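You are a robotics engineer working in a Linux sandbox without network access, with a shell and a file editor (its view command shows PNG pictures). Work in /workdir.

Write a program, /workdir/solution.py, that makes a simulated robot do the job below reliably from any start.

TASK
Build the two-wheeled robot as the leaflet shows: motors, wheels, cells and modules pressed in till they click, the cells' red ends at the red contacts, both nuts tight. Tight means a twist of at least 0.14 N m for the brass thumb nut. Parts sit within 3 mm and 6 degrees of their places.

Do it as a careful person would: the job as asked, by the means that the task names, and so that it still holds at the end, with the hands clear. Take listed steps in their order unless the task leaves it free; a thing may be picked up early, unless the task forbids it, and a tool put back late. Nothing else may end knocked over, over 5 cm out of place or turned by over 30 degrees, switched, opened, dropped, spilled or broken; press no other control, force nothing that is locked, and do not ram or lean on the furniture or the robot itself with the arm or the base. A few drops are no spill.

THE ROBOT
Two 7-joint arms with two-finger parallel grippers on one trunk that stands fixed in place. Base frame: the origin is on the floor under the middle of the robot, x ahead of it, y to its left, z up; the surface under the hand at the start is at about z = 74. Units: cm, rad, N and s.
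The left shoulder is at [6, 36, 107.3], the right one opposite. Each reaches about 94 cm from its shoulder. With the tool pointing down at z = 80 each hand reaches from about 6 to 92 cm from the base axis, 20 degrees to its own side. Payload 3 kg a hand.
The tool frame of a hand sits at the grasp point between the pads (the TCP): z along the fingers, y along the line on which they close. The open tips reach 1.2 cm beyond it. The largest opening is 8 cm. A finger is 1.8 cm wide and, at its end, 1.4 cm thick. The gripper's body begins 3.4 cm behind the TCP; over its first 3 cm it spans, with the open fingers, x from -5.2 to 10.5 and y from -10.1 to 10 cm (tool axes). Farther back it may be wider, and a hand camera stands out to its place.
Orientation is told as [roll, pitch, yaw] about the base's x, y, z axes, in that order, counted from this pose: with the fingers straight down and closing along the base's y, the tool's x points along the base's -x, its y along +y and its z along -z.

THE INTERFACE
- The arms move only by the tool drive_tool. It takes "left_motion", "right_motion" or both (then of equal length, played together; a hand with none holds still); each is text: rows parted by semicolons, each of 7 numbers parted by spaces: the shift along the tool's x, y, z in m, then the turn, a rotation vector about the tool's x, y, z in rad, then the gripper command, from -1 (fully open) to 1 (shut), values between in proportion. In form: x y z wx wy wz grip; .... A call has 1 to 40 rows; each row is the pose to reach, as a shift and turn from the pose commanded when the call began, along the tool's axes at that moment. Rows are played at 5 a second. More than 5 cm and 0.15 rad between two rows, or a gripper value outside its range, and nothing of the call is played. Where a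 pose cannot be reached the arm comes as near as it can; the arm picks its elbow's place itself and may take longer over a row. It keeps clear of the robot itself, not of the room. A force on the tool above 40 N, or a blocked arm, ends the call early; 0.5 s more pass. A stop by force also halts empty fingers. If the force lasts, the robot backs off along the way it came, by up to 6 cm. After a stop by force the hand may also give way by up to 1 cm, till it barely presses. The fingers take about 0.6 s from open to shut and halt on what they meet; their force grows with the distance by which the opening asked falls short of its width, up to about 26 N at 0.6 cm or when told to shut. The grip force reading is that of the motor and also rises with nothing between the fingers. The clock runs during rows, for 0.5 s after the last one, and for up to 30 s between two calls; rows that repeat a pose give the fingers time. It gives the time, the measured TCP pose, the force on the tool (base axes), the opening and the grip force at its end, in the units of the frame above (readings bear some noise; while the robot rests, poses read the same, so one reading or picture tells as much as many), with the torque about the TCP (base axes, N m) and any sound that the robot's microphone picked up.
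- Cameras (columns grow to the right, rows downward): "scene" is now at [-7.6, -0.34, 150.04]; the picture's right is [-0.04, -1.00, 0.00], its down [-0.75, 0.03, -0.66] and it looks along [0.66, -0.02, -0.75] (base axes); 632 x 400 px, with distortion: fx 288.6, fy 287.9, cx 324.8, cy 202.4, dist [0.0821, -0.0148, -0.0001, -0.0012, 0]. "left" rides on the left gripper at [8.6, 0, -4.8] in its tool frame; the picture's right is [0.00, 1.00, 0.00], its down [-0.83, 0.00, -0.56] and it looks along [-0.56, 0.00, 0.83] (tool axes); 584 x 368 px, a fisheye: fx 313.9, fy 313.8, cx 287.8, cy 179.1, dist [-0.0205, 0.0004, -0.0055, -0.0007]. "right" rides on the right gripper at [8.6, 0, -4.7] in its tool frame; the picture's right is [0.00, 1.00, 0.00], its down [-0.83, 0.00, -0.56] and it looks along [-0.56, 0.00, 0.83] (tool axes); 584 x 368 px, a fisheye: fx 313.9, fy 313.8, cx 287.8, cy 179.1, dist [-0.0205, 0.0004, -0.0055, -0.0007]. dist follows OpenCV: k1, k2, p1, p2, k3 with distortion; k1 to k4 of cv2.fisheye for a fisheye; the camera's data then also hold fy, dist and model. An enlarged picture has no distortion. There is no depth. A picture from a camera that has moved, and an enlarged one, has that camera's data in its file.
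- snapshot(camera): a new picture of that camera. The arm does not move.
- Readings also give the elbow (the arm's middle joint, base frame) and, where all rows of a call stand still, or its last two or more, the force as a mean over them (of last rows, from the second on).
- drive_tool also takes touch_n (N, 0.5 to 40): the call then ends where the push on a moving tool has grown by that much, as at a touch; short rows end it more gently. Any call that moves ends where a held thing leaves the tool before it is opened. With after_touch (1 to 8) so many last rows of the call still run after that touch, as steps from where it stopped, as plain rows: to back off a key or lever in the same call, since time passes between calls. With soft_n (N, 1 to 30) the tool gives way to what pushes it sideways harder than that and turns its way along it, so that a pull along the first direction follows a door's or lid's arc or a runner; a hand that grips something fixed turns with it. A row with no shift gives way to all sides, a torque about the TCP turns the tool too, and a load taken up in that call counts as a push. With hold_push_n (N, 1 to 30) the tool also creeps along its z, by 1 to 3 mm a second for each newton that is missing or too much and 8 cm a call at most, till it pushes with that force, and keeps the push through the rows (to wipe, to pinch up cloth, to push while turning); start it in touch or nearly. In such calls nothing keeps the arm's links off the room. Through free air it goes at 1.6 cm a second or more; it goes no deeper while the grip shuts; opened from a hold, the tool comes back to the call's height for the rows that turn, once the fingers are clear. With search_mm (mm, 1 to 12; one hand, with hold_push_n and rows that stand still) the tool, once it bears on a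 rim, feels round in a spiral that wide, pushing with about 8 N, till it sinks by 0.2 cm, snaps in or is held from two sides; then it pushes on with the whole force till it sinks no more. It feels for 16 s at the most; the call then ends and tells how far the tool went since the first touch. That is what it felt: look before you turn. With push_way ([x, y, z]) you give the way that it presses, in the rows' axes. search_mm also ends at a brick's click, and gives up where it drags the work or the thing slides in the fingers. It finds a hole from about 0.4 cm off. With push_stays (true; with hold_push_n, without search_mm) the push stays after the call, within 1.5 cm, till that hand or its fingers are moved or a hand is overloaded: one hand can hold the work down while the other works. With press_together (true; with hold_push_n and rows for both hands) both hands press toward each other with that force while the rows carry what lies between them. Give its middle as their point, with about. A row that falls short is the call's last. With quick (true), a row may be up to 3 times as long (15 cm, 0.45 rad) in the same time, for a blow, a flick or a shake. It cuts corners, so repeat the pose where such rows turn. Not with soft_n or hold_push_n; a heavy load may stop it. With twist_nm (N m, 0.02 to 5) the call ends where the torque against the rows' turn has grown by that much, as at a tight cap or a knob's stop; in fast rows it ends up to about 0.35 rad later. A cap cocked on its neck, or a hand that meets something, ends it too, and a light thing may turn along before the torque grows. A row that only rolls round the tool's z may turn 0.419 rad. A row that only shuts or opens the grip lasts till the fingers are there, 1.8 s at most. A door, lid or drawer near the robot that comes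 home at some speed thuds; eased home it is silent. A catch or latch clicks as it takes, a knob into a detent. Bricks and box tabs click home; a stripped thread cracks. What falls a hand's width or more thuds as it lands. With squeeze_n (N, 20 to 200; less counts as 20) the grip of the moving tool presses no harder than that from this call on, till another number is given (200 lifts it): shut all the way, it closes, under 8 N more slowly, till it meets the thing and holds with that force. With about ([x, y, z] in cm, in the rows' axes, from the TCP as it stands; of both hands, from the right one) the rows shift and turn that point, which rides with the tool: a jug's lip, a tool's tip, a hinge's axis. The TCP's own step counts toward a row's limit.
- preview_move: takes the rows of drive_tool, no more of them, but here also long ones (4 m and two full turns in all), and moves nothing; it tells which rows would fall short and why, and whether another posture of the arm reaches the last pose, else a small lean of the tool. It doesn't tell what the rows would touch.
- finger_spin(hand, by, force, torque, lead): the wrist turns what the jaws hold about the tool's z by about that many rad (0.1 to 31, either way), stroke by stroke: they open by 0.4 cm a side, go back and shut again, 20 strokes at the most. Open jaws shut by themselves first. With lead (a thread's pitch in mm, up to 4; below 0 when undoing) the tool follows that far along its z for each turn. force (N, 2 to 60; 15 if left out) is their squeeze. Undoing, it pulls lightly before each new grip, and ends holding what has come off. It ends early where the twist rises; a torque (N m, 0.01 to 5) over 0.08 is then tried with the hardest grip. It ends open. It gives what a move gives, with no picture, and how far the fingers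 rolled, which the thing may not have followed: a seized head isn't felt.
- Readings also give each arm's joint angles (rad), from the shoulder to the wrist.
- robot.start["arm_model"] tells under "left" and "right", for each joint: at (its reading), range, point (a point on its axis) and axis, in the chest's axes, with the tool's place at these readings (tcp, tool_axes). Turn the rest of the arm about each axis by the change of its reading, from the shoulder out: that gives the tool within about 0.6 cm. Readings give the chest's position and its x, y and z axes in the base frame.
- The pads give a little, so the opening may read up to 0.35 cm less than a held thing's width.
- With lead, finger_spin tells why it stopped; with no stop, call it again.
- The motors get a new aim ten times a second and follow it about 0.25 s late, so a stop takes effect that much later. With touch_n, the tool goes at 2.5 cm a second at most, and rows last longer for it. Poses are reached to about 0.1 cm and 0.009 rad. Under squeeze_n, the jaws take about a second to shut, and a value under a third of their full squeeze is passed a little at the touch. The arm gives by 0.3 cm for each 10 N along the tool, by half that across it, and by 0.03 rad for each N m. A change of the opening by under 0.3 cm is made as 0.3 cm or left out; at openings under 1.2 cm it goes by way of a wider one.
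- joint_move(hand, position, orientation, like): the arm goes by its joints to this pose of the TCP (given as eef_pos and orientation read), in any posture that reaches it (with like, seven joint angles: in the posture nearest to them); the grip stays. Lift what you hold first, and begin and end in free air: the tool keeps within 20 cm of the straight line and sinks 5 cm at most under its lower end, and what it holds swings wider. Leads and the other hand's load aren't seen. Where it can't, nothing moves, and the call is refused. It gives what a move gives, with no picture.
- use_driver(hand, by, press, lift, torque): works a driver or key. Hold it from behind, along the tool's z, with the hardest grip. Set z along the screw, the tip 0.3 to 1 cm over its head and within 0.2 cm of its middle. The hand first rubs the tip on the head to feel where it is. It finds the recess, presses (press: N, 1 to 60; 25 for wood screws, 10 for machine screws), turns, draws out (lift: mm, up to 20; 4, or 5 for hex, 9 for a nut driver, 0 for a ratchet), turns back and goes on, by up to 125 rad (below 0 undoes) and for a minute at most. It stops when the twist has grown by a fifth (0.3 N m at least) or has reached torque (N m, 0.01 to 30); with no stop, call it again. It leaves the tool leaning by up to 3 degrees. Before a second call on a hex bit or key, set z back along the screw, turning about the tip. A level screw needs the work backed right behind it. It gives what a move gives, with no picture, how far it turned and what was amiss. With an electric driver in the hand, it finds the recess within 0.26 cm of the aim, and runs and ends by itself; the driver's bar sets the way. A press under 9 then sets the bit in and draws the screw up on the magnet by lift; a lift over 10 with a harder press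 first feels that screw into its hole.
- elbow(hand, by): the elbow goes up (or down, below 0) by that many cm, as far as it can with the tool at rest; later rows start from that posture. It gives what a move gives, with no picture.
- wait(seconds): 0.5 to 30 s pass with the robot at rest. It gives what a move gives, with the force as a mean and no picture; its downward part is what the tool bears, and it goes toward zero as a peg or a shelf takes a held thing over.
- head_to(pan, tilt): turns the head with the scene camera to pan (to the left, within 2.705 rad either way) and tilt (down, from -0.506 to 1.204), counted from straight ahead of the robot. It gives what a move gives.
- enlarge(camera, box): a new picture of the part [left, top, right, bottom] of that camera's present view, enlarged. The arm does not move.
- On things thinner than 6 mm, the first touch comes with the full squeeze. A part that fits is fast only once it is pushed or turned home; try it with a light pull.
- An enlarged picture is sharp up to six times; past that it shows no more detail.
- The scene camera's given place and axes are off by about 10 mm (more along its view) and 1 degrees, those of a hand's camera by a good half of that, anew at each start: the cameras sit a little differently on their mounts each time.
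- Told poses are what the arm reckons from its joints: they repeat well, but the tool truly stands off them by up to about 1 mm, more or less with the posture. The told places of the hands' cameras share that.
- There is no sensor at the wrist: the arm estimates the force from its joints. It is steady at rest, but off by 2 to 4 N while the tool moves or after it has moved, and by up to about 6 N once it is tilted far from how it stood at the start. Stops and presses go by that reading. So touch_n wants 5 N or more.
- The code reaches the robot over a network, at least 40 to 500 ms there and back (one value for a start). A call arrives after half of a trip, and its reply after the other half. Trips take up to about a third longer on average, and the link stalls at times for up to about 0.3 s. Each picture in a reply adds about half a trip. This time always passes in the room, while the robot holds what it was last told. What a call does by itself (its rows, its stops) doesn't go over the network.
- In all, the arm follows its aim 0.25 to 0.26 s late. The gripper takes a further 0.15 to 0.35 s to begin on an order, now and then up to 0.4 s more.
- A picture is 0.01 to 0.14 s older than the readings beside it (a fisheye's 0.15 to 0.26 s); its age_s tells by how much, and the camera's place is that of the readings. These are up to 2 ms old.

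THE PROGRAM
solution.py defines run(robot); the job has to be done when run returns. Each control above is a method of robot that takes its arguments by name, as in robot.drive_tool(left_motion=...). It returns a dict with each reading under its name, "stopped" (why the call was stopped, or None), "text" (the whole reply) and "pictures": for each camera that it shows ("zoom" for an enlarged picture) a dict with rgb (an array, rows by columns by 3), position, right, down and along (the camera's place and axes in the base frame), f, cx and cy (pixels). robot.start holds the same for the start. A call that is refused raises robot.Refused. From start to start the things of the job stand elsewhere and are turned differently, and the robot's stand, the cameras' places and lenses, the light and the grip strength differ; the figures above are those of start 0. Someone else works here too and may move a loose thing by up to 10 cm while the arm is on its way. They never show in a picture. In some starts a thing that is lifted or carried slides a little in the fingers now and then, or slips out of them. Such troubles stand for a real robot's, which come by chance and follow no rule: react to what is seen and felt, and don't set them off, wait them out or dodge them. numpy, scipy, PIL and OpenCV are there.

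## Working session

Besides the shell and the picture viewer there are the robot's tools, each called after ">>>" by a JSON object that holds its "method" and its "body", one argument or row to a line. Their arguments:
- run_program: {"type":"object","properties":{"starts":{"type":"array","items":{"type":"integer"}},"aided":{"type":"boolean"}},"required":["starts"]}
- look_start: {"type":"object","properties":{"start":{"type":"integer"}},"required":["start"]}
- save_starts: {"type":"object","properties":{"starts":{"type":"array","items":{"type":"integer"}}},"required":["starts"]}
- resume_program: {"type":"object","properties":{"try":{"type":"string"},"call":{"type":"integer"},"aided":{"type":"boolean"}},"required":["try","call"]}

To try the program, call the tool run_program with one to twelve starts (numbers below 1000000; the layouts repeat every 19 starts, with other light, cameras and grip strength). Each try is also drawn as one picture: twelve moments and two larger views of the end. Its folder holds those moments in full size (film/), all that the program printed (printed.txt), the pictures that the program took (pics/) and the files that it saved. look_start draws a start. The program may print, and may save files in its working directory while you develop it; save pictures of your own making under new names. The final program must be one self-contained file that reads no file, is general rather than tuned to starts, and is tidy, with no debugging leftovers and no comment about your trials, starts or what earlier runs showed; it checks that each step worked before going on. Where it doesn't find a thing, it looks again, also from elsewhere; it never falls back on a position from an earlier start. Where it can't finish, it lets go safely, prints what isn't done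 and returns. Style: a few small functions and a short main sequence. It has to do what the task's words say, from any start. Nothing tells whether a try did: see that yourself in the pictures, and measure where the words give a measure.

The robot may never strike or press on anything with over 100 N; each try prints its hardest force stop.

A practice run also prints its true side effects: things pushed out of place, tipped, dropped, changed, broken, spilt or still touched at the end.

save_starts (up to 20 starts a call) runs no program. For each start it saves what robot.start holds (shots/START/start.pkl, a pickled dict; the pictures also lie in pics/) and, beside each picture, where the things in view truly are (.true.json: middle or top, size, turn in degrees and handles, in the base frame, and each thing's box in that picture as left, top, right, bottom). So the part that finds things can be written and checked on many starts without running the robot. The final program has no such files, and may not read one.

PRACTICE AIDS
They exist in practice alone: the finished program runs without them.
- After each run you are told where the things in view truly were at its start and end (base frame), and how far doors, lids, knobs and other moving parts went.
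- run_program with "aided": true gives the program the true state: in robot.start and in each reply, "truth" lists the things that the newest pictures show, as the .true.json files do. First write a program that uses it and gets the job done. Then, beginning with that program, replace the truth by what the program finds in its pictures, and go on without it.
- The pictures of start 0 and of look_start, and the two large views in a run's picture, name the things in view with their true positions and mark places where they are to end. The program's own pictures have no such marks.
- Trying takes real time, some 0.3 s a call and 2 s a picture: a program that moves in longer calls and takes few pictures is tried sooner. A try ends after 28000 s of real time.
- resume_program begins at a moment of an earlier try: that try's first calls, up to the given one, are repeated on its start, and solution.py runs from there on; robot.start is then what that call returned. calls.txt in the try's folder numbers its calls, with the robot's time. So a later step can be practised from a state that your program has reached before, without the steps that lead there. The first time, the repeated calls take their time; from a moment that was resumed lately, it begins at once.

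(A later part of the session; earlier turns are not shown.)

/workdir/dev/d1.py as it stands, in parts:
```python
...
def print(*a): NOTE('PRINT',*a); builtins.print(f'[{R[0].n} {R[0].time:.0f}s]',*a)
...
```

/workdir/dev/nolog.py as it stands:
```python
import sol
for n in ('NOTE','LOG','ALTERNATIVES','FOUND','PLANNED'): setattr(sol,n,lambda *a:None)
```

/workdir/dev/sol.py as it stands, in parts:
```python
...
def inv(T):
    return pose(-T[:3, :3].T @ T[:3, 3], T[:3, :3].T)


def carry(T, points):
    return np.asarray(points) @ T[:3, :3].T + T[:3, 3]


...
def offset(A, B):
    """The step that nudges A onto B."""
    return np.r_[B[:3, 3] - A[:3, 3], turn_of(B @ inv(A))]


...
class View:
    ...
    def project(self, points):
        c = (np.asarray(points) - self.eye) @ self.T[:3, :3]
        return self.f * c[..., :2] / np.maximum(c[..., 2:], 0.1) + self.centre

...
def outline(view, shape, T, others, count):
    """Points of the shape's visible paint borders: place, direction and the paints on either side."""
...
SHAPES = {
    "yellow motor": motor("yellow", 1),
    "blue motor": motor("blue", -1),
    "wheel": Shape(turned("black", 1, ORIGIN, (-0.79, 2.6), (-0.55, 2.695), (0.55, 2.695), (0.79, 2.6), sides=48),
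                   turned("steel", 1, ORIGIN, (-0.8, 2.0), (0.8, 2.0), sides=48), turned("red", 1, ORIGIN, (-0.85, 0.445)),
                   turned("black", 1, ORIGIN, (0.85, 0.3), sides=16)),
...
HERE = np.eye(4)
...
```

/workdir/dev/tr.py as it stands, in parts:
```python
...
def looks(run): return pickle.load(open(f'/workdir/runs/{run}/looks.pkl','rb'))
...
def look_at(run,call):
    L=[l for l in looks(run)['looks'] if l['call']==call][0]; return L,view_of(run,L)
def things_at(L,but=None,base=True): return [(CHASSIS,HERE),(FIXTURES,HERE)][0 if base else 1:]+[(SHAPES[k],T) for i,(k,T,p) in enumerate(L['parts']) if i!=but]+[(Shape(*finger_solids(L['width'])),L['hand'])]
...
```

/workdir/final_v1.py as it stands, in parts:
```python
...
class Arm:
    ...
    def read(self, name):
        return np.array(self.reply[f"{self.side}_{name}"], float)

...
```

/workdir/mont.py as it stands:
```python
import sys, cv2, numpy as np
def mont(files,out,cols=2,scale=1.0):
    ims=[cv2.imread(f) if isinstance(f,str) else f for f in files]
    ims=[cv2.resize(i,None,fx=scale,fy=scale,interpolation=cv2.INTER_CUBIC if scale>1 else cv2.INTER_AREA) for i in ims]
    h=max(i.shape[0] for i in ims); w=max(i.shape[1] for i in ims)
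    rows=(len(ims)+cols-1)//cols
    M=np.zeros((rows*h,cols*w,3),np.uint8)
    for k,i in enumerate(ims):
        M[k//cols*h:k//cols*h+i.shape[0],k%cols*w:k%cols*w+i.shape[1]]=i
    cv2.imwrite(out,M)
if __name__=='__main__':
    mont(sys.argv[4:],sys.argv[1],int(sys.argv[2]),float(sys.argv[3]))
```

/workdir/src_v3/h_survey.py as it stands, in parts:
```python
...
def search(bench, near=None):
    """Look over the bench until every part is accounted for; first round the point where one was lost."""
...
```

```bash
cd /workdir; cat src/a_vis.py
```

```text
"""Builds the two-wheeled robot from its kit, in the order of the leaflet."""
from collections import Counter, namedtuple
from contextlib import suppress
from functools import lru_cache
from itertools import islice, product

import cv2
import numpy as np
from scipy.optimize import least_squares
from scipy.spatial import ConvexHull
from scipy.spatial.transform import Rotation as Rot

# ---------------------------------------------------------------- poses

def pose(at=(0, 0, 0), turn=(0, 0, 0)):
    """A 4 x 4 pose from a place and a rotation vector or matrix."""
    T = np.eye(4)
    T[:3, :3] = turn if np.ndim(turn) == 2 else Rot.from_rotvec(turn).as_matrix()
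    T[:3, 3] = at
    return T


def inv(T):
    return pose(-T[:3, :3].T @ T[:3, 3], T[:3, :3].T)


def carry(T, points):
    return np.asarray(points) @ T[:3, :3].T + T[:3, 3]


def turn_of(T):
    return Rot.from_matrix(T[:3, :3]).as_rotvec()


def nudged(T, step):
    """T shifted and turned about its own origin, in base axes."""
    return pose(T[:3, 3] + step[:3], Rot.from_rotvec(step[3:]).as_matrix() @ T[:3, :3])


def offset(A, B):
    """The step that nudges A onto B."""
    return np.r_[B[:3, 3] - A[:3, 3], turn_of(B @ inv(A))]


def yaw_of(T):
    return np.arctan2(T[1, 0], T[0, 0])


def unit(v):
    return v / (np.linalg.norm(v, axis=-1, keepdims=True) + 1e-12)


# ---------------------------------------------------------------- shapes

PAINT = {
    "alu": (1.0, 1.0, 1.03), "steel": (0.76, 0.76, 0.76), "white": (1.15, 1.15, 1.15), "black": (0.22, 0.22, 0.22),
    "jig": (0.4, 0.4, 0.42), "grey": (0.58, 0.58, 0.6), "yellow": (1.22, 1.0, 0.33), "blue": (0.4, 0.6, 1.01),
    "navy": (0.31, 0.44, 0.76), "red": (0.94, 0.3, 0.28), "green": (0.38, 0.85, 0.49), "board": (0.3, 0.74, 0.48),
    "gold": (1.0, 0.85, 0.5), "brass": (0.96, 0.85, 0.51), "tarnish": (0.31, 0.26, 0.09), "purple": (0.69, 0.44, 0.93),
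    "edge": (0.65, 0.62, 0.5), "mat": (0.74, 0.85, 0.83), "table": (1.0, 1.0, 1.0),
}
PAINTS = list(PAINT)
GROUNDS, UNKNOWN = [PAINTS.index("mat"), PAINTS.index("table")], -1


def slab(paint, xs, ys, zs, corner=0.0):
    """A box with rounded upright corners; a single height gives a printed patch."""
    zs = (zs, zs + 0.003) if np.isscalar(zs) else zs
    (x0, x1), (y0, y1) = sorted(xs), sorted(ys)
    angles = np.linspace(0, np.pi / 2, 4 if corner else 1)
    ring = [(x + sx * corner * (np.cos(a) - 1), y + sy * corner * (np.sin(a) - 1))
            for sx, x in ((-1, x0), (1, x1)) for sy, y in ((-1, y0), (1, y1)) for a in angles]
    return paint, np.array([(x, y, z) for x, y in ring for z in zs], float)


def turned(paint, axis, at, *profile, sides=24):
    """A round solid about an axis through `at`, from (height, radius) pairs."""
    if len(profile) == 1:
        profile = ((profile[0][0] - 0.003, profile[0][1]), (profile[0][0] + 0.003, profile[0][1]))
    a = np.arange(sides) * 2 * np.pi / sides
    rings = np.concatenate([np.c_[np.full(sides, h), r * np.cos(a), r * np.sin(a)] for h, r in profile])
    return paint, np.roll(rings, axis, axis=1) + at


def wall(paint, axis, run, inner, outer, height, bevel=0.0):
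    """An upright wall along x or y with a lead-in at its inner top edge."""
    lip = inner + bevel * np.sign(outer - inner)
    section = [(inner, 0), (outer, 0), (outer, height), (lip, height), (inner, height - 1.7 * bevel)]
    return paint, np.array([((t, s, z), (s, t, z))[axis] for t in run for s, z in section], float)


def pocket(paint, x, y, half_x, half_y, thick, height, bevel=0.0):
    return [solid for s in (-1, 1) for solid in (
        wall(paint, 0, (x - half_x - thick, x + half_x + thick), y + s * half_y, y + s * (half_y + thick), height, bevel),
        wall(paint, 1, (y - half_y - thick, y + half_y + thick), x + s * half_x, x + s * (half_x + thick), height, bevel))]


def span(middle, size):
    return middle - size / 2, middle + size / 2


class Shape:
    """A thing made of painted convex solids."""

    def __init__(self, *solids):
        self.solids = solids
        self.paint = np.array([PAINTS.index(paint) for paint, _ in solids])
        self.points = np.concatenate([points for _, points in solids])
        planes, ends, faces, owner, first = [], [], [], [], 0
        for k, (_, points) in enumerate(solids):
            hull = ConvexHull(points)
            planes.append(hull.equations[np.unique(hull.equations.round(5) + 0.0, axis=0, return_index=True)[1]])
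            for i, corner in np.argwhere(hull.neighbors > np.arange(len(hull.neighbors))[:, None]):
                pair = hull.equations[[i, hull.neighbors[i, corner]]]
                if pair[0, :3] @ pair[1, :3] < 0.99999:
                    ends.append(np.delete(hull.simplices[i], corner) + first)
                    faces.append(pair)
                    owner.append(k)
            first += len(points)
        self.first_plane = np.cumsum([0] + [len(p) for p in planes[:-1]])
        self.planes = np.concatenate(planes).astype(np.float32)
        self.ends, self.faces, self.owner = np.array(ends), np.array(faces), np.array(owner)
        self.low, self.high = self.points.min(0), self.points.max(0)
        a, b = self.points[self.ends.T]
        self.wires = np.unique(np.round(np.concatenate([a + share * (b - a) for share in np.linspace(0, 1, 9)]) * 2), axis=0) / 2
        self.middle, self.radius = (self.low + self.high) / 2, np.linalg.norm(self.high - self.low) / 2

    def holds(self, points, margin):
        """Whether any of the points lies in a solid, or within the margin of it."""
        points = points[np.linalg.norm(points - self.middle, axis=1) < self.radius + margin]
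        outside = np.maximum.reduceat(points @ self.planes[:, :3].T + self.planes[:, 3], self.first_plane, axis=1)
        return bool((outside < margin).any())

    def cast(self, T, eye, rays):
        """Distance to the first solid on each ray (inf for none), and that solid's paint."""
        depth, paint = np.full(len(rays), np.inf), np.full(len(rays), UNKNOWN)
        eye, rays = carry(inv(T), eye), rays @ T[:3, :3]
        near = np.linalg.norm(np.cross(self.middle - eye, rays), axis=1) < self.radius
        if near.any():
            slope = rays[near].astype(np.float32) @ self.planes[:, :3].T
            slope[slope == 0] = 1e-9
            t = -(self.planes @ np.append(eye, 1)).astype(np.float32) / slope
            enter = np.maximum.reduceat(np.where(slope < 0, t, -np.inf), self.first_plane, axis=1)
            leave = np.minimum.reduceat(np.where(slope > 0, t, np.inf), self.first_plane, axis=1)
            enter[(enter > leave) | (enter < 0)] = np.inf
            depth[near] = enter.min(1)
            paint[near] = self.paint[enter.argmin(1)]
        return depth, np.where(np.isfinite(depth), paint, UNKNOWN)


def cast(things, eye, rays):
    depth, paint = np.full(len(rays), np.inf), np.full(len(rays), UNKNOWN)
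    for shape, T in things:
        d, p = shape.cast(T, eye, rays)
        paint, depth = np.where(d < depth, p, paint), np.minimum(d, depth)
    return depth, paint


# ---------------------------------------------------------------- pictures

def tint(rgb):
    """Log brightness and two colour coordinates of white-balanced values."""
    r, g, b = np.moveaxis(np.asarray(rgb, np.float32), -1, 0)
    level = (r + g + b) / 3 + 0.15
    return np.stack([np.log(level), (r - g) / level, (r + g - 2 * b) / (1.73 * level)], -1)


TINTS = tint(list(PAINT.values()))
SPREADS = np.array([(0.35, s, s) for s in 0.06 + 0.22 * np.linalg.norm(TINTS[:, 1:], axis=1)], np.float32)


def likeness(tints, paint):
    """From 0 to 1: how well colours suit a paint."""
    return np.exp(-0.5 * (((tints - TINTS[paint]) / SPREADS[paint]) ** 2).sum(-1))


class View:
    """An undistorted, white-balanced picture with its camera's pose."""

    def __init__(self, picture, T, white):
        self.rgb = (picture["rgb"] / white).astype(np.float32)
        self.T, self.f, self.centre = T, picture["f"], np.array([picture["cx"], picture["cy"]])
        self.size = np.array(self.rgb.shape[1::-1])

    @property
    def eye(self):
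        return self.T[:3, 3]

    def project(self, points):
        c = (np.asarray(points) - self.eye) @ self.T[:3, :3]
        return self.f * c[..., :2] / np.maximum(c[..., 2:], 0.1) + self.centre

    def rays(self, pixels):
        flat = (np.asarray(pixels) - self.centre) / self.f
        return unit(np.concatenate([flat, np.ones_like(flat[..., :1])], -1) @ self.T[:3, :3].T)

    def shows(self, pixels, margin=3):
        return ((pixels > margin) & (pixels < self.size - 1 - margin)).all(-1)

    def colours(self, pixels, blur=0.7):
        grid = np.asarray(pixels, np.float32)
        return cv2.remap(cv2.GaussianBlur(self.rgb, (0, 0), blur), grid, None, cv2.INTER_LINEAR,
                         borderMode=cv2.BORDER_REPLICATE)


def outline(view, shape, T, others, count):
    """Points of the shape's visible paint borders: place, direction and the paints on either side."""
    facing = shape.faces @ np.append(carry(inv(T), view.eye), 1) > 0
    edges = np.flatnonzero(facing[:, 0] != facing[:, 1])
    a, b = (carry(T, shape.points[shape.ends[edges, k]]) for k in (0, 1))
    pa, pb = view.project(a), view.project(b)
    lengths = np.linalg.norm(pb - pa, axis=1)
    spacing = max(3.0, lengths.sum() / count)
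    marks = np.arange(1.0, lengths.sum(), spacing)
    k = np.searchsorted(np.cumsum(lengths), marks)
    share = 1 - (np.cumsum(lengths)[k] - marks) / lengths[k]
    places = a[k] + share[:, None] * (b - a)[k]
    pixels, normals = view.project(places), unit(pb - pa)[k, ::-1] * (1, -1)
    distance = np.linalg.norm(places - view.eye, axis=1)
    own, keep = shape.paint[shape.owner[edges[k]]], view.shows(pixels)
    sides = []
    for gap in (-0.3, 0.3, -2.0, 2.0):
        depth, paint = cast([(shape, T), *others], view.eye, view.rays(pixels + gap * normals))
        sides.append(paint)
        if abs(gap) < 1:
            keep &= depth > distance - 0.12 - 8 * distance / view.f
    keep &= (sides[0] != sides[1]) & ((sides[0] == own) | (sides[1] == own))
    keep &= (sides[0] == sides[2]) & (sides[1] == sides[3])
    keep &= (np.minimum(*sides[:2]) == UNKNOWN) | (np.abs(TINTS[sides[0]] - TINTS[sides[1]]).max(1) > 0.2)
    return dict(places=carry(inv(T), places)[keep], normals=normals[keep], paints=np.c_[sides[0], sides[1]][keep], spacing=spacing)


def find_edges(view, T, marks, reach):
    """Colour steps across each outline point: their offsets in pixels and how well they suit its paints."""
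    step = max(0.8, reach / 10)
    along = np.arange(-13, 14) * step
    pixels = view.project(carry(T, marks["places"]))
    profile = view.colours(pixels[:, None] + along[:, None] * marks["normals"][:, None], 0.5 + 0.4 * step)
    level = np.sqrt(profile.mean(-1) + 0.1)[:, 1:-1]
    slope = np.linalg.norm(profile[:, 2:] - profile[:, :-2], axis=-1)
    before, here, after = slope[:, 1:-3], slope[:, 2:-2], slope[:, 3:-1]
    offsets = along[3:-3] + step * np.clip(0.5 * (before - after) / np.minimum(before - 2 * here + after, -1e-6), -1, 1)
    score = (here >= before) * (here > after) * np.tanh((here / level[:, 2:-2] / 0.09) ** 2)
    tints = tint(profile)
    for paint, colours in zip(marks["paints"].T, (tints[:, :-6], tints[:, 6:])):
        score *= np.where(paint[:, None] == UNKNOWN, 0.8, 0.2 + 0.8 * np.sqrt(likeness(colours, paint[:, None])))
    jump = TINTS[marks["paints"][:, 1]] - TINTS[marks["paints"][:, 0]]
    wrong_way = np.einsum("nkc,nc->nk", tints[:, 5:-1] - tints[:, 1:-5], jump) < 0
    score[wrong_way & (marks["paints"].min(1) != UNKNOWN)[:, None]] *= 0.05
    return (pixels * marks["normals"]).sum(1)[:, None] + offsets, score


def edge_terms(view, T, marks, found, blur):
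    """Each outline point's miss in pixels, its weight and its change with a step of the pose."""
    places = carry(T, marks["places"])
    misses = found[0] - (view.project(places) * marks["normals"]).sum(1)[:, None]
    votes = found[1] * np.exp(-0.5 * (misses / blur) ** 2)
    total = votes.sum(1)
    c = (places - view.eye) @ view.T[:3, :3]
    pull = np.c_[marks["normals"], -(marks["normals"] * c[:, :2]).sum(1) / c[:, 2]] * view.f / c[:, 2:] @ view.T[:3, :3].T
    change = np.c_[pull, np.cross(places - T[:3, 3], pull)]
    return (votes * misses).sum(1) / (total + 1e-9), total / (total + 0.15), change


Fit = namedtuple("Fit", "pose seen support firmness")


def fit(shape, guess, views, slack, reach=0.4, others=(), axes=np.eye(3), count=900):
    """Refine a pose until the shape's outline lies on the pictures' edges.

    slack says how far the guess may be off along and about the given axes. Besides the pose, the result tells
    what share of the outline was seen, how many pixels long that is, and how firmly each direction is fixed.
    """
    frame = np.kron(np.eye(2), axes)
    prior, T = frame @ np.diag(1 / np.square(slack)) @ frame.T, guess
    for width in (reach, reach, reach / 2, reach / 4, reach / 10, 0):
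        sights = []
        for view in views:
            marks = outline(view, shape, T, others, count)
            pixels = max(5.0, width * view.f / np.linalg.norm(T[:3, 3] - view.eye))
            if len(marks["places"]) > 10:
                sights.append((view, marks, find_edges(view, T, marks, pixels), pixels))
        if not sights:
            return Fit(T, 0.0, 0.0, prior)
        for share in (0.6, 0.4, 0.3, 0.2):
            firmness, push, weights, support = prior.copy(), prior @ offset(T, guess), [], 0.0
            for view, marks, found, pixels in sights:
                miss, weight, change = edge_terms(view, T, marks, found, share * pixels)
                weights.append(weight)
                support += weight.sum() * marks["spacing"]
                weight = weight * min(1.0, 60 / len(weight)) / (0.2 * pixels) ** 2
                firmness += change.T @ (weight[:, None] * change)
                push += change.T @ (weight * miss)
            T = nudged(T, 1.3 * np.linalg.solve(firmness, push))
    return Fit(T, np.concatenate(weights).mean(), support, firmness)


def surest(firm, *loose):
    """The fit that kept to what was expected, unless one of the others explains clearly more of the picture."""
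    best = max((firm, *loose), key=lambda found: found.support)
    return best if best.support > 1.2 * firm.support else firm


def solve_mount(sights, mount_slack=(0.6, 0.01)):
    """How a camera really sits, from poses of one fixed, level thing fitted under its told poses."""
    def misses(x):
        thing = pose(x[6:9], (0, 0, x[9]))
        rows = [x[:6] / np.repeat(mount_slack, 3)]
        for told, relative, firmness in sights:
            spread = np.linalg.inv(firmness) + np.diag(np.repeat([0.03, 0.002], 3) ** 2)
            rows.append(np.linalg.solve(np.linalg.cholesky(spread), offset(told @ pose(x[:3], x[3:6]) @ relative, thing)))
        return np.concatenate(rows)
    first = sights[0][0] @ sights[0][1]
    result = least_squares(misses, np.r_[np.zeros(6), first[:3, 3], yaw_of(first)], loss="soft_l1")
    x = result.x
    return pose(x[:3], x[3:6]), pose(x[6:9], (0, 0, x[9])), np.sqrt(np.mean(result.fun ** 2))
```

```bash
cd /workdir; cat dev/tr.py; ls runs/030_start120 | head -30; ls runs/030_start120/pics | wc -l; ls runs/030_start120/pics | grep -E "^(43[0-9]|50[0-9]|51[0-9])" | head -20; cat src/b_kit.py
```

```text
from sol import *
import nolog
import pickle,json,sys,time
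sys.path.insert(0,'/workdir')
from mont import mont
np.set_printoptions(precision=3,suppress=True,linewidth=200)
def start(s): return pickle.load(open(f'/workdir/shots/{s}/start.pkl','rb'))
def things(s): return json.load(open(f'/workdir/shots/{s}/pics/000_scene.true.json'))['things']
def centre(s):
    w=[t['centre'] for t in things(s) if t['name']=='drive wheel']
    return np.array([w[0][0]-5,(w[0][1]+w[1][1])/2,77.03])
src=open('/workdir/dev/x1.py').read(); exec(src[src.index('def truth_pose'):src.index('def keep')])
class Fake:
    def __init__(s,st): s.start=st
def bench_of(s):
    b=Bench(Fake(start(s))); C=centre(s)
    for a in b.arms: a.frame=pose(C)
    b.parts=[Part(*truth_pose(t,C)) for t in things(s)]
    return b
def bench_of(s):
    b=Bench(Fake(start(s))); C=centre(s)
    for a in b.arms: a.frame=pose(C)
    b.parts=[Part(*truth_pose(t,C)) for t in things(s)]; b.leaflet=pickle.load(open('/workdir/dev/leaflets.pkl','rb'))[s]
    return b
def looks(run): return pickle.load(open(f'/workdir/runs/{run}/looks.pkl','rb'))
def view_of(run,L):
    import glob
    files=sorted(glob.glob(f'/workdir/runs/{run}/pics/*_zoom.png'),key=lambda f:int(f.split('/')[-1].split('_')[0]))
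    all_=looks(run)['looks']; k=[l['call'] for l in all_].index(L['call']); f=files[len(files)-len(all_)+k]
    return View(dict(rgb=cv2.imread(f)[:,:,::-1],f=L['f'],cx=L['c'][0],cy=L['c'][1]),L['T'],L['white'])
def look_at(run,call):
    L=[l for l in looks(run)['looks'] if l['call']==call][0]; return L,view_of(run,L)
def things_at(L,but=None,base=True): return [(CHASSIS,HERE),(FIXTURES,HERE)][0 if base else 1:]+[(SHAPES[k],T) for i,(k,T,p) in enumerate(L['parts']) if i!=but]+[(Shape(*finger_solids(L['width'])),L['hand'])]
def bench_at(run,k,rep=None):
    S=pickle.load(open(f'/workdir/runs/{run}/st_{k}.pkl','rb')); st=dict(rep or start(int(run.split('start')[-1])%19)); st['arm_model']=S['model']
    st['pictures']={s:a['lens'] for s,a in zip(('left','right'),S['arms'])}
    b=Bench(Fake(st)); b.leaflet=S['leaflet']
    for a,d in zip(b.arms,S['arms']):
        a.__dict__.update(d)
        if a.side==S['working']: b.working=a
    for kind,T,p in S['parts']: b.parts.append(Part(kind,T)); b.parts[-1].placed=p
    return b
def lean(T): return round(np.degrees(np.arccos(-T[2,2].clip(-1,1))))
def say(p): return p and f"{p.part.kind} {p.part.middle.round(1)} {p.arm.side} cost {p.cost:.1f} {'direct' if p.direct else 'relay'} w{p.grasp.width} gc{p.grasp.cost:.1f} gap{p.gap} leans {lean(p.pick)} {lean(p.put@p.grasp.pose)}"
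calls.txt
film
film.png
log.txt
looks.pkl
pics
printed.txt
solution.py
st_0.pkl
st_1.pkl
st_10.pkl
st_11.pkl
st_12.pkl
st_13.pkl
st_14.pkl
st_15.pkl
st_2.pkl
st_3.pkl
st_4.pkl
st_5.pkl
st_6.pkl
st_7.pkl
st_8.pkl
st_9.pkl
258
430_zoom.json
430_zoom.png
433_zoom.json
433_zoom.png
505_zoom.json
505_zoom.png
510_zoom.json
510_zoom.png
512_zoom.json
512_zoom.png
514_zoom.json
514_zoom.png
516_zoom.json
516_zoom.png
# ---------------------------------------------------------------- the kit, each part as it sits in the finished robot

STUDS = (-4.8, 1.0)
HOLDERS = (3.3, 6.4)
BAY = (-1.8, 3.4)
SHAFT = (-2.1, 1.1)
PLUGS = {"driver": (4.3, 3.0, 0.675, 0.675), "screen": (4.3, -2.8, 0.475, 0.975), "buzzer": (-3.4, -3.2, 0.475, 0.475),
         "controller": (0.0, 0.0, 0.475, 2.175), "sensor": (-5.3, 0.0, 0.625, 1.275)}


def chassis_solids():
    yield slab("alu", (-8.6, 7.8), (-4.6, 4.6), (-0.3, 0), 0.5)
    yield from (turned("steel", 2, (x, 0, 0), (0, 0.29), (3.65, 0.29), (3.8, 0.17), sides=12) for x in STUDS)
    for s, mark, contact in ((1, "yellow", "black"), (-1, "blue", "red")):
        yield slab(mark, span(-6.6, 1.4), span(s * BAY[1], 1.4), 0, 0.3)
        yield from pocket("black", BAY[0], s * BAY[1], 3.295, 0.993, 0.2, 0.7, 0.1)
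        for x in HOLDERS:
            yield wall(contact, 0, span(x, 2.32), s * 3.305, s * 3.605, 1.5, 0.16)
            yield from (wall("black", 1, (s * 2.0, s * 3.305), x + d * 0.96, x + d * 1.16, 1.05, 0.1) for d in (-1, 1))


def deck_solids():
    yield from circuit_board("board", (-6.3, 6.1), (-4.4, 4.4), -0.25, 0, 0.4)
    yield slab("grey", span(-3.3, 0.8), span(2.9, 1.0), (0, 0.15))
    yield from (turned("black", 2, (x, 0, 0), (0, 0.35), sides=16) for x in (-2.9, 2.9))
    for x, y, half_x, half_y in PLUGS.values():
        half_x, half_y = half_x + 0.035, half_y + 0.035
        yield from pocket("black", x, y, half_x, half_y, 0.2, 0.7, 0.1)[:3]
        yield from (wall("black", 1, (y + s * 0.25, y + s * (half_y + 0.2)), x + half_x, x + half_x + 0.2, 0.7, 0.1) for s in (-1, 1))
        yield slab("black", span(x, 2 * half_x), span(y, 2 * half_y), (0, 0.03))


def circuit_board(paint, xs, ys, bottom=0.8, top=0.96, corner=0.2):
    return slab("edge", xs, ys, (bottom, top - 0.003), corner), slab(paint, xs, ys, top - 0.003, corner)


def module(name, *solids):
    half_x, half_y = PLUGS[name][2:]
    return Shape(slab("black", (-half_x, half_x), (-half_y, half_y), (0, 0.8)),
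                 slab("black", (half_x, half_x + 0.14), (-0.16, 0.16), (0, 0.7)), *solids)


def motor(paint, side):
    corners = [slab(paint, (-3.25 + a, 0.55 - a), (-0.95 + b, 0.95 - b), (c, 2.2 - c))[1] for a, b, c in 0.09 * (1 - np.eye(3))]
    ring = [(y, 1.1 + s * np.sqrt(1.04 ** 2 - y * y)) for y in np.linspace(-0.9, 0.9, 9) for s in (-1, 1)]
    can = [(paint, np.array([(x, y, z) for x in xs for y, z in ring])) for paint, xs in (("steel", (0.55, 2.8)), ("black", (2.8, 3.25)))]
    shaft = turned("white", 1, (SHAFT[0], 0, SHAFT[1]), (side * 0.95, 0.27), (side * 2.15, 0.27), (side * 2.25, 0.17), sides=16)
    return Shape((paint, np.concatenate(corners)), *can, shaft)


ORIGIN = (0, 0, 0)
CHASSIS = Shape(*chassis_solids())
SHAPES = {
    "yellow motor": motor("yellow", 1),
    "blue motor": motor("blue", -1),
    "wheel": Shape(turned("black", 1, ORIGIN, (-0.79, 2.6), (-0.55, 2.695), (0.55, 2.695), (0.79, 2.6), sides=48),
                   turned("steel", 1, ORIGIN, (-0.8, 2.0), (0.8, 2.0), sides=48), turned("red", 1, ORIGIN, (-0.85, 0.445)),
                   turned("black", 1, ORIGIN, (0.85, 0.3), sides=16)),
    "cell": Shape(turned("green", 1, ORIGIN, (-2.21, 0.912), (3.19, 0.912), (3.25, 0.85)),
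                  turned("red", 1, ORIGIN, (-3.19, 0.85), (-3.13, 0.912), (-2.21, 0.912)),
                  turned("steel", 1, ORIGIN, (-3.25, 0.35), (-3.19, 0.35), sides=16), turned("steel", 1, ORIGIN, (3.25, 0.68))),
    "spacer": Shape(turned("steel", 2, ORIGIN, (0.01, 0.7), (2.79, 0.7)), *(turned("white", 2, ORIGIN, (z, 0.7)) for z in (0.007, 2.793)),
                    *(turned("black", 2, ORIGIN, (z, 0.35), sides=16) for z in (0, 2.8))),
    "deck": Shape(*deck_solids()),
    "nut": Shape(turned("brass", 2, ORIGIN, (0.68, 1.1), (1.58, 1.1)), turned("brass", 2, ORIGIN, (0, 0.755), (0.68, 0.755)),
                 *(turned("tarnish", 2, ORIGIN, (z, 0.34), sides=16) for z in (0, 1.58))),
    "screen": module("screen", *circuit_board("navy", (-1.35, 1.35), (-1.35, 1.35)), slab("black", (-1.12, 0.645), (-1.29, 1.29), (0.96, 1.21)),
                     *(turned("gold", 2, (1.05, y, 0), (0.96, 0.16), sides=12) for y in (-1.1, 1.1))),
    "driver": module("driver", *circuit_board("red", (-1.2, 1.2), (-1.1, 1.1)), slab("steel", (-0.5, 0.9), (-0.7, 0.7), (0.96, 1.95)),
                     turned("gold", 2, (-0.87, 0.6, 0), (0.96, 0.2), (1.26, 0.2), sides=16)),
    "buzzer": module("buzzer", turned("black", 2, ORIGIN, (0.8, 0.8), (0.9, 0.9), (1.69, 0.9), (1.8, 0.785), sides=32),
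                     slab("white", span(-0.6, 0.2), span(0, 0.5), 1.8), turned("steel", 2, ORIGIN, (1.8, 0.16), sides=12)),
    "sensor": module("sensor", slab("purple", (0.39, 0.55), (-2.25, 2.25), (0.8, 2.9)),
                     *(turned("steel", 0, (0, y, 1.9), (-0.65, 0.8), (0.39, 0.8)) for y in (-1.3, 1.3))),
    "controller": module("controller", *circuit_board("grey", (-1.4, 1.4), (-2.8, 2.8)), slab("white", (-0.84, 0.84), (0.02, 1.8), (0.96, 1.27)),
                         slab("black", (-0.9, 0.9), (1.8, 2.8), (0.96, 1.0)), slab("white", (-0.41, 0.41), (-2.75, -2.03), (0.96, 1.26), 0.1),
                         *(slab("white", span(x, 0.3), span(-2.17, 0.4), (0.96, 1.08)) for x in (-0.9, 0.9))),
}


def fixture_solids():
    yield slab("jig", (-8.95, 8.14), (-4.95, 4.95), (TABLE, -0.31))
    for s in (-1, 1):
        for x, d in ((-8.67, -1), (7.86, 1)):
            yield slab("jig", (x - 1.2 * d, x + 0.28 * d), (s * 4.67, s * 4.95), (TABLE, 0.29))
            yield slab("jig", (x, x + 0.28 * d), (s * 3.17, s * 4.95), (TABLE, 0.29))
        yield slab("jig", span(RACK[0], 5.2), span(s * RACK[1], 4.0), (TABLE, TABLE + 0.3))
        yield from ((paint, points + (0, 0, TABLE)) for paint, points in pocket("jig", RACK[0], s * RACK[1], 2.24, 0.94, 0.25, 1.2))
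        for x in (TRAY[0] - 2.3, TRAY[0] + 2.3):
            yield slab("jig", span(x, 2.4), (TRAY[1] + s * 3.3, TRAY[1] + s * 3.55), (TABLE, TABLE + 1.22))
            yield from (slab("jig", span(x + d * 1.07, 0.26), (TRAY[1] + s * 2.0, TRAY[1] + s * 3.3), (TABLE, TABLE + 1.22)) for d in (-1, 1))
        yield slab("jig", span(STAND[0] + s * 4.4, 0.8), span(STAND[1], 5.6), (TABLE, TABLE + 1.2))
    yield slab("jig", span(TRAY[0], 7.2), span(TRAY[1], 7.6), (TABLE, TABLE + 0.28))
    yield slab("jig", span(STAND[0], 10.4), span(STAND[1], 5.6), (TABLE, TABLE + 0.25))


def leaflet_solids():
    """The leaflet's lower part with the green of its drawings, from points along its foot and up its face."""
    def print_of(paint, corners, proud):
        return paint, np.array([(h / 2 - d, y, TABLE + 0.87 * h) for y, h in corners for d in (proud, proud - 0.01)])
    yield print_of("table", product((-21, 21), (0.4, 10)), 0)
    yield print_of("black", product((-21, 21), (0.15, 0.4)), 0)
    for corners in (((18.3, 4.3), (15, 7), (12.5, 6.2), (15, 2.8)), ((6.3, 4.6), (2.5, 8.2), (-0.7, 7.2), (2.3, 3.1)),
                    product((-10.8, -14.5), (1.7, 7))):
        yield print_of("board", corners, 0.02)


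def easel(x, ys):
    """The room that a leaflet takes on its stand."""
    return [slab("white", (x - 0.2 + 0.55 * z, x + 24), ys, (TABLE, TABLE + z + 1)) for z in range(28)]


def neighbour_solids():
    """The other kits and their leaflets, as room that the hands keep out of."""
    yield from easel(21.5, (42.5, 70)) + easel(12, (-70, -60))
    for x, y, radius in ((0, 39, 2.5), (0, 48, 2.1), (-8.5, 42.4, 1.4), (-8.5, 48.3, 1.4)):
        yield turned("white", 2, (x, y, TABLE), (0, radius), (2.3, radius), sides=12)
    yield slab("white", (7, 13), (51, 70), (TABLE, TABLE + 2.0))
    yield slab("white", (-10, 13), (53, 70), (TABLE, TABLE + 9.0))


TABLE, RACK, TRAY, STAND = -3.03, (5.0, 15.0), (-6.5, 24.5), (8.6, -25.5)
FIXTURES, NEIGHBOURS = Shape(*fixture_solids()), Shape(*neighbour_solids())
WORKPLACE = Shape(*CHASSIS.solids, *FIXTURES.solids)
LEAFLET, EASEL = Shape(*leaflet_solids()), Shape(*easel(0, (-21.7, 21.7)))
BEDS = [("cell", TRAY, 3.2, 1.19), ("deck", STAND, 6.5, 1.45), *(("wheel", (RACK[0], s * RACK[1]), 1.5, 3.0) for s in (-1, 1))]
HERE = np.eye(4)


def finger_solids(width):
    for s in (-1, 1):
        yield slab("black", (-0.9, 0.9), (s * width / 2, s * (width / 2 + 1.45)), (-0.6, 1.2))
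        yield "steel", np.array([(x, s * (width / 2 + y), z) for x in (-1.1, 1.1)
                                 for y, z in ((0.7, -0.6), (1.45, -0.6), (2.6, -2.7), (2.6, -3.4), (1.0, -3.4))])


DECK = pose((-1.9, 0, 3.05))
STEPS = [
    ("yellow motor", pose((BAY[0], BAY[1], 0))), ("blue motor", pose((BAY[0], -BAY[1], 0))),
    *(("wheel", pose((BAY[0] + SHAFT[0], side * 5.57, SHAFT[1]), (0, 0, turn))) for side, turn in ((-1, 0), (1, np.pi))),
    *(("cell", pose((x, 0, 0.91))) for x in HOLDERS),
    *(("spacer", pose((x, 0, 0))) for x in STUDS),
    ("deck", DECK),
    *(("nut", pose((x, 0, DECK[2, 3]))) for x in STUDS),
    *((name, DECK @ pose((*PLUGS[name][:2], 0))) for name in ("screen", "driver", "buzzer", "sensor", "controller")),
]
TIGHT = 0.14
LET_GO = {"cell": 0.6, "spacer": 0.6, "nut": 0.1}
ENTRY = {"wheel": 0.95, "cell": 1.5, "spacer": 3.8, "deck": 1.0}
PRESS_AT = {"yellow motor": (-0.3, 0, 3.4), "blue motor": (-0.3, 0, 3.4), "wheel": (0, -1.72, 0.3), "cell": (0, 0, 2.11), "screen": (0, 0, 2.41),
            "driver": (0, 0, 3.15), "buzzer": (0, 0, 3.0), "sensor": (0, 0, 4.1), "controller": (0, 0, 2.47)}
```

```bash
cd /workdir/dev; cat t20.py; cat > t30.py <<'E'
from tr import *
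run=sys.argv[1]; ims=[]
for call in map(int,sys.argv[2:]):
    L,v=look_at(run,call)
    im=np.clip(v.rgb*170,0,255).astype(np.uint8).copy()
    th=things_at(L)
    deck=[t for t in th if t[0] is SHAPES['deck']][0]
    others=[t for t in th if t[0] is not SHAPES['deck']]
    if L['load']:
        k,hold=L['load']; others=[t for t in others if t[0] is not SHAPES[k]]+[(SHAPES[k],L['hand']@inv(hold))]
    m=outline(v,deck[0],deck[1],others,900)
    for p in v.project(carry(deck[1],m['places'])): cv2.circle(im,(int(p[0]),int(p[1])),1,(255,0,0),-1)
    ims.append(cv2.resize(im,(600,600)))
    t=[t for t in L['truth'] if 'deck' in t['name']]
    print(call,[(carry(inv(L['frame']),x['centre']).round(2),x.get('yaw'),x.get('tilt')) for x in t], offset(HERE,L['frame']).round(3))
cv2.imwrite('/workdir/m.png',np.hstack(ims)[:,:,::-1])
E
python t30.py 030_start120 438 506 591
```

```text
from tr import *
run='029_start107'
D=looks(run)
for L in D['looks']:
    if L['call'] in (618,621,631,641,643,652):
        print(L['call'],L['side'],'hand',L['hand'][:3,3],np.degrees(angles_of(L['hand'])),L['width'])
        for t in L['truth']:
            if any(k in t['name'] for k in ('buzzer','deck','chassis')): print('   ',t['name'],carry(inv(L['frame']),t['centre']),{k:v for k,v in t.items() if k not in('name','centre','box','size')})
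        for f in D['fits']:
            if f['call']==L['call']: print('    fit',f['name'],carry(f['T'],(SHAPES.get(f['name']) or CHASSIS).middle),np.degrees(turn_of(f['T'])),round(f['seen'],2))
438 [(array([-1.89, -0.2 ,  3.34]), -90.0, 0)] [66.294  9.102 77.064  0.     0.     0.001]
506 [(array([-1.69, -0.6 ,  3.54]), -95.0, 2)] [66.294  9.102 77.064  0.     0.     0.001]
591 [(array([-1.49, -0.6 ,  3.54]), -94.0, 2)] [66.294  9.102 77.064  0.     0.     0.001]
```

View /workdir/m.png

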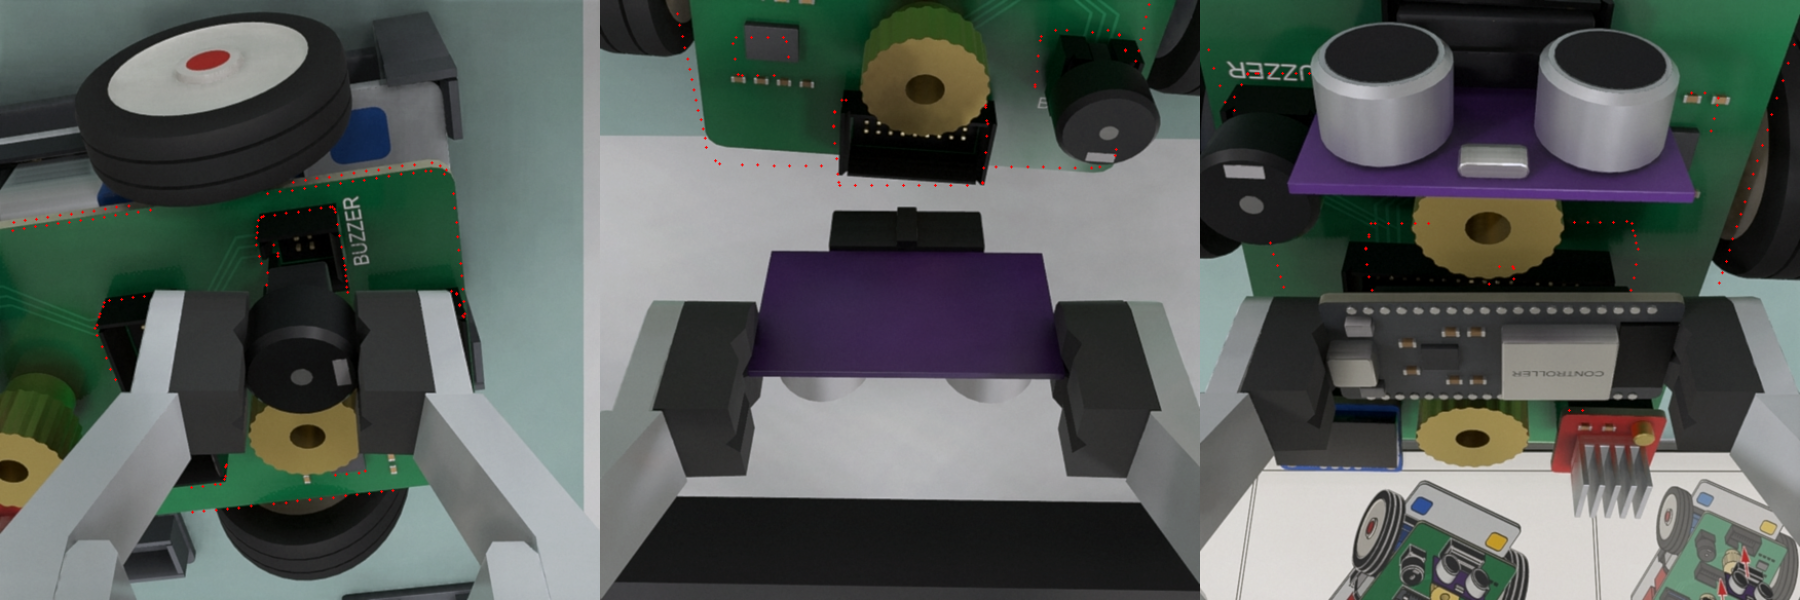

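```bash
cd /workdir/dev; cat > t31.py <<'E'
from tr import *
import glob
# deck / motor truth over time in all logged runs
for run in sys.argv[1:]:
    try: D=looks(run)['looks']
    except Exception as e: continue
    last=None; out=[]
    for L in D:
        if not L['truth']: continue
        if not any(k=='deck' and p for k,T,p in L['parts']): continue
        t=[t for t in L['truth'] if 'deck' in t['name']]
        if not t: continue
        x=t[0]; cur=(np.array(x['centre']),x.get('yaw'),x.get('tilt'))
        if last is None or np.linalg.norm(cur[0]-last[0])>0.25 or abs(cur[1]-last[1])>1.5 or abs(cur[2]-last[2])>0.5:
            out.append(f"{L['call']}:{cur[0].round(1)} {cur[1]} {cur[2]}"); last=cur
    if len(out)>1: print(run,out)
E
python t31.py $(ls ../runs | grep -E "^0(2[0-9]|30)") | cut -c1-330; grep -E "^(44[3-9]|45[0-9]|46[0-9]|47[0-3]) " ../runs/030_start120/calls.txt | cut -c1-150 | head -5; head -3 ../runs/030_start120/calls.txt | cut -c1-200
```

```text
030_start120 ['289:[64.3  9.  80.4] -90.0 0', '450:[64.6  8.5 80.6] -95.0 2', '656:[65.1  8.9 80.6] -90.0 2']
443 1219.7 s drive_tool
444 1223.3 s drive_tool
445 1225.8 s drive_tool
446 1227.4 s drive_tool
447 1237.6 s drive_tool
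1 2.8 s drive_tool
2 6.0 s drive_tool
3 7.4 s head_to
```

```bash
cd /workdir; cat > solution.py <<'E'
import numpy as np
def show(robot,r,tag):
    s=robot.snapshot(camera='right'); th=s['truth']; th=th.get('things') if isinstance(th,dict) else th
    print(tag,r['right_eef_pos'],r['right_orientation'],r['right_wrist_force'],r['right_grip_width'],r['stopped'],[(t['centre'],t.get('yaw'),t.get('tilt')) for t in th if 'deck' in t['name']])
def run(robot):
    r=robot.start; show(robot,r,'start')
    g=1-(r['right_grip_width']+0.6)/4
    r=robot.drive_tool(right_motion=f'0 0 0 0 0 0 {g};0 0 0 0 0 0 {g}'); show(robot,r,'open')
    from scipy.spatial.transform import Rotation as Rot
    R=Rot.from_euler('xyz',r['right_orientation']).as_matrix()@np.diag([-1,1,-1.])
    u=R.T@np.array([0,0,0.0075])
    for k in range(4):
        r=robot.drive_tool(right_motion=f'{u[0]} {u[1]} {u[2]} 0 0 0 {g}'); show(robot,r,f'up{k}')
E
grep -h "touch_n': 22" runs/030_start*/log.txt runs/029_start*/log.txt | grep -v "| touch" | wc -l;  grep -h "touch_n': 22" runs/030_start*/log.txt runs/029_start*/log.txt | wc -l
```

```text
35
240
```

>>> {"method": "resume_program", "body": {
  "try": "030_start120",
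  "call": 444,
  "aided": true
}}

```text
start 120: the program ran to its end; ended at 1233 s after 11 calls; force stops 0; side effects: rv buzzer is still touched; picture: runs/031_start120/film.png
truly, at the start (base frame, cm): tall spacer middle [76.3, 46.0, 75.4], turned -45.0 degrees; tall spacer middle [81.0, 43.6, 75.4], turned -41.0 degrees; carrier deck middle [75.3, -18.0, 75.7], turned -76.0 degrees; yellow drive motor middle [55.0, 20.1, 75.1], turned -148.0 degrees; drive wheel middle [71.5, 24.0, 77.0], turned 90.0 degrees; blue drive motor middle [49.9, 4.9, 75.1], turned -35.0 degrees; drive wheel middle [71.5, -6.0, 77.0], turned 90.0 degrees; long battery cell middle [57.7, 33.5, 75.2], turned -90.0 degrees; long battery cell middle [73.7, 30.8, 74.9], turned -135.0 degrees; brass thumb nut middle [80.9, 16.6, 74.8], turned -3.0 degrees; brass thumb nut middle [78.8, 38.8, 74.8], turned 156.0 degrees; buzzer module middle [78.7, -0.8, 74.9], turned 18.0 degrees; main controller module middle [49.5, -15.1, 74.6], turned -40.0 degrees; motor driver module middle [64.7, -28.5, 75.0], turned 65.0 degrees; screen module middle [60.8, -17.8, 74.6], turned -38.0 degrees; distance sensor middle [79.2, 4.6, 74.8], turned 29.0 degrees
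truly, at the end (base frame, cm): tall spacer middle [61.8, 8.8, 78.7], turned -133.0 degrees; tall spacer middle [67.5, 8.4, 78.9], turned -122.0 degrees; carrier deck middle [64.5, 8.6, 80.7], turned -94.0 degrees; yellow drive motor middle [65.0, 12.0, 78.5], turned -94.0 degrees; drive wheel middle [63.1, 14.3, 78.4], turned 116.0 degrees; blue drive motor middle [64.6, 5.2, 78.5], turned -94.0 degrees; drive wheel middle [62.3, 3.2, 78.5], turned -22.0 degrees; long battery cell middle [73.0, 8.1, 78.6], turned -94.0 degrees; long battery cell middle [69.9, 8.3, 78.5], turned -94.0 degrees; brass thumb nut middle [67.5, 8.4, 81.3], turned -16.0 degrees; brass thumb nut middle [61.7, 8.8, 81.1], turned 148.0 degrees; buzzer module middle [61.0, 5.6, 81.2], turned -94.0 degrees; main controller module middle [49.5, -15.1, 74.6], turned -40.0 degrees; motor driver module middle [69.1, 11.3, 81.5], turned -94.0 degrees; screen module middle [68.7, 5.5, 81.2], turned -94.0 degrees; distance sensor middle [81.4, 11.0, 74.8], turned 29.0 degrees
start [61.03, 5.75, 81.38] [-0.009, 0.163, 1.402] [5.2, 4.4, 26.0] 1.66 None [([64.4, 8.9, 80.3], -90.0, 1)]
open [61.03, 5.82, 81.49] [-0.007, 0.164, 1.4] [-2.1, 0.9, 1.0] 2.29 None [([64.4, 8.9, 80.4], -90.0, 0)]
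up0 [60.88, 5.71, 81.42] [-0.008, 0.162, 1.398] [7.3, 6.4, 14.7] 2.18 None [([64.4, 8.9, 80.3], -90.0, 1)]
up1 [60.72, 5.65, 81.45] [-0.005, 0.171, 1.408] [8.3, 8.0, 3.7] 2.33 None [([64.4, 8.9, 80.4], -90.0, 0)]
up2 [60.62, 5.57, 81.56] [0.0, 0.174, 1.414] [10.2, 9.6, -6.9] 2.41 None [([64.3, 8.9, 80.4], -90.0, 0)]
up3 [60.61, 5.34, 82.56] [-0.002, 0.178, 1.407] [6.6, 2.1, -1.0] 2.37 None [([64.5, 8.6, 80.7], -94.0, 2)]
```

```bash
cd /workdir; cp final_v1.py /tmp/keep.py; cat > dev/t32.py <<'E'
import re,glob,numpy as np
rows=[]
for f in sorted(glob.glob('/workdir/runs/0[23][09]_start*/log.txt')):
    if not re.search(r'/(029|030)_',f): continue
    L=open(f).read().split('\n'); kind=None; prev=None
    for l in L:
        m=re.search(r'STEP \d+ (.*) at',l)
        if m: kind=m.group(1)
        m=re.search(r"\{'touch_n': (\d+)\} pos \[(.*?)\] F \[(.*?)\] w (\S+) \| (.*?) \| (.*)",l)
        if m:
            cur=(int(m.group(1)),np.array(eval(m.group(2))),np.array(eval(m.group(3))),m.group(5),m.group(6))
            if cur[0]>=22 and prev: rows.append((f.split('/')[-2],l.split()[0],kind,cur[0],bool(cur[3]),bool(prev[3]),np.linalg.norm(prev[2]),np.linalg.norm(cur[2]),np.linalg.norm(cur[1]-prev[1]),'snap' in cur[4] or 'click' in cur[4],cur[3][:50]))
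            prev=cur
from collections import Counter
print(Counter((r[2],r[3],'stop' if r[4] else 'FULL','click' if r[9] else 'none') for r in rows))
for r in rows:
    if not r[4] or not r[10].startswith('touch'): print(r[0],r[1],r[2],r[3],'prevstop',r[5],'F0 %.0f F %.0f moved %.2f'%r[6:9],r[9],r[10])
E
python dev/t32.py | cut -c1-900
```

```text
Counter({('wheel', 22, 'stop', 'click'): 44, ('cell', 22, 'FULL', 'click'): 34, ('yellow motor', 22, 'stop', 'click'): 22, ('screen', 22, 'stop', 'click'): 22, ('driver', 22, 'stop', 'click'): 22, ('blue motor', 22, 'stop', 'click'): 21, ('sensor', 22, 'stop', 'click'): 21, ('controller', 22, 'stop', 'click'): 21, ('buzzer', 22, 'stop', 'click'): 19, ('cell', 22, 'stop', 'click'): 9, ('wheel', 22, 'stop', 'none'): 2, ('buzzer', 22, 'stop', 'none'): 1, ('yellow motor', 22, 'stop', 'none'): 1, ('buzzer', 22, 'FULL', 'click'): 1})
029_start104 [214 cell 22 prevstop True F0 1 F 18 moved 0.64 True 
029_start104 [264 cell 22 prevstop True F0 1 F 19 moved 0.67 True 
029_start105 [220 cell 22 prevstop True F0 1 F 19 moved 0.65 True 
029_start105 [270 cell 22 prevstop True F0 0 F 20 moved 0.56 True 
029_start107 [165 cell 22 prevstop True F0 3 F 20 moved 0.66 True 
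029_start107 [197 cell 22 prevstop True F0 2 F 21 moved 0.66 True 
029_start108 [182 cell 22 prevstop True F0 2 F 20 moved 0.72 True 
029_start109 [231 cell 22 prevstop True F0 2 F 19 moved 0.54 True 
029_start110 [198 cell 22 prevstop True F0 1 F 19 moved 0.70 True 
029_start111 [173 cell 22 prevstop True F0 1 F 20 moved 0.71 True 
029_start111 [206 cell 22 prevstop True F0 2 F 19 moved 0.66 True 
029_start112 [219 cell 22 prevstop True F0 2 F 20 moved 0.67 True 
029_start113 [214 cell 22 prevstop True F0 2 F 19 moved 0.73 True 
029_start62 [175 cell 22 prevstop True F0 1 F 20 moved 0.58 True 
029_start62 [211 cell 22 prevstop True F0 2 F 21 moved 0.53 True 
029_start65 [186 cell 22 prevstop True F0 3 F 22 moved 0.65 True 
029_start65 [218 cell 22 prevstop True F0 2 F 21 moved 0.65 True 
030_start107 [232 cell 22 prevstop True F0 3 F 20 moved 0.62 True 
030_start107 [264 cell 22 prevstop True F0 3 F 21 moved 0.68 True 
030_start114 [175 cell 22 prevstop True F0 1 F 19 moved 0.66 True 
030_start114 [209 cell 22 prevstop True F0 1 F 19 moved 0.69 True 
030_start115 [191 cell 22 prevstop True F0 2 F 21 moved 0.65 True 
030_start115 [232 cell 22 prevstop True F0 1 F 21 moved 0.62 True 
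030_start116 [168 cell 22 prevstop True F0 2 F 18 moved 0.67 True 
030_start117 [216 cell 22 prevstop True F0 0 F 19 moved 0.69 True 
030_start117 [252 cell 22 prevstop True F0 2 F 17 moved 0.73 True 
030_start118 [208 cell 22 prevstop True F0 1 F 21 moved 0.62 True 
030_start119 [214 cell 22 prevstop True F0 2 F 20 moved 0.61 True 
030_start119 [245 cell 22 prevstop True F0 1 F 21 moved 0.60 True 
030_start120 [212 cell 22 prevstop True F0 3 F 20 moved 0.61 True 
030_start120 [444 buzzer 22 prevstop False F0 9 F 27 moved 0.68 True 
030_start121 [186 cell 22 prevstop True F0 4 F 22 moved 0.59 True 
030_start121 [234 cell 22 prevstop True F0 3 F 20 moved 0.68 True 
030_start122 [217 cell 22 prevstop True F0 1 F 20 moved 0.61 True 
030_start122 [263 cell 22 prevstop True F0 1 F 21 moved 0.57 True 
```

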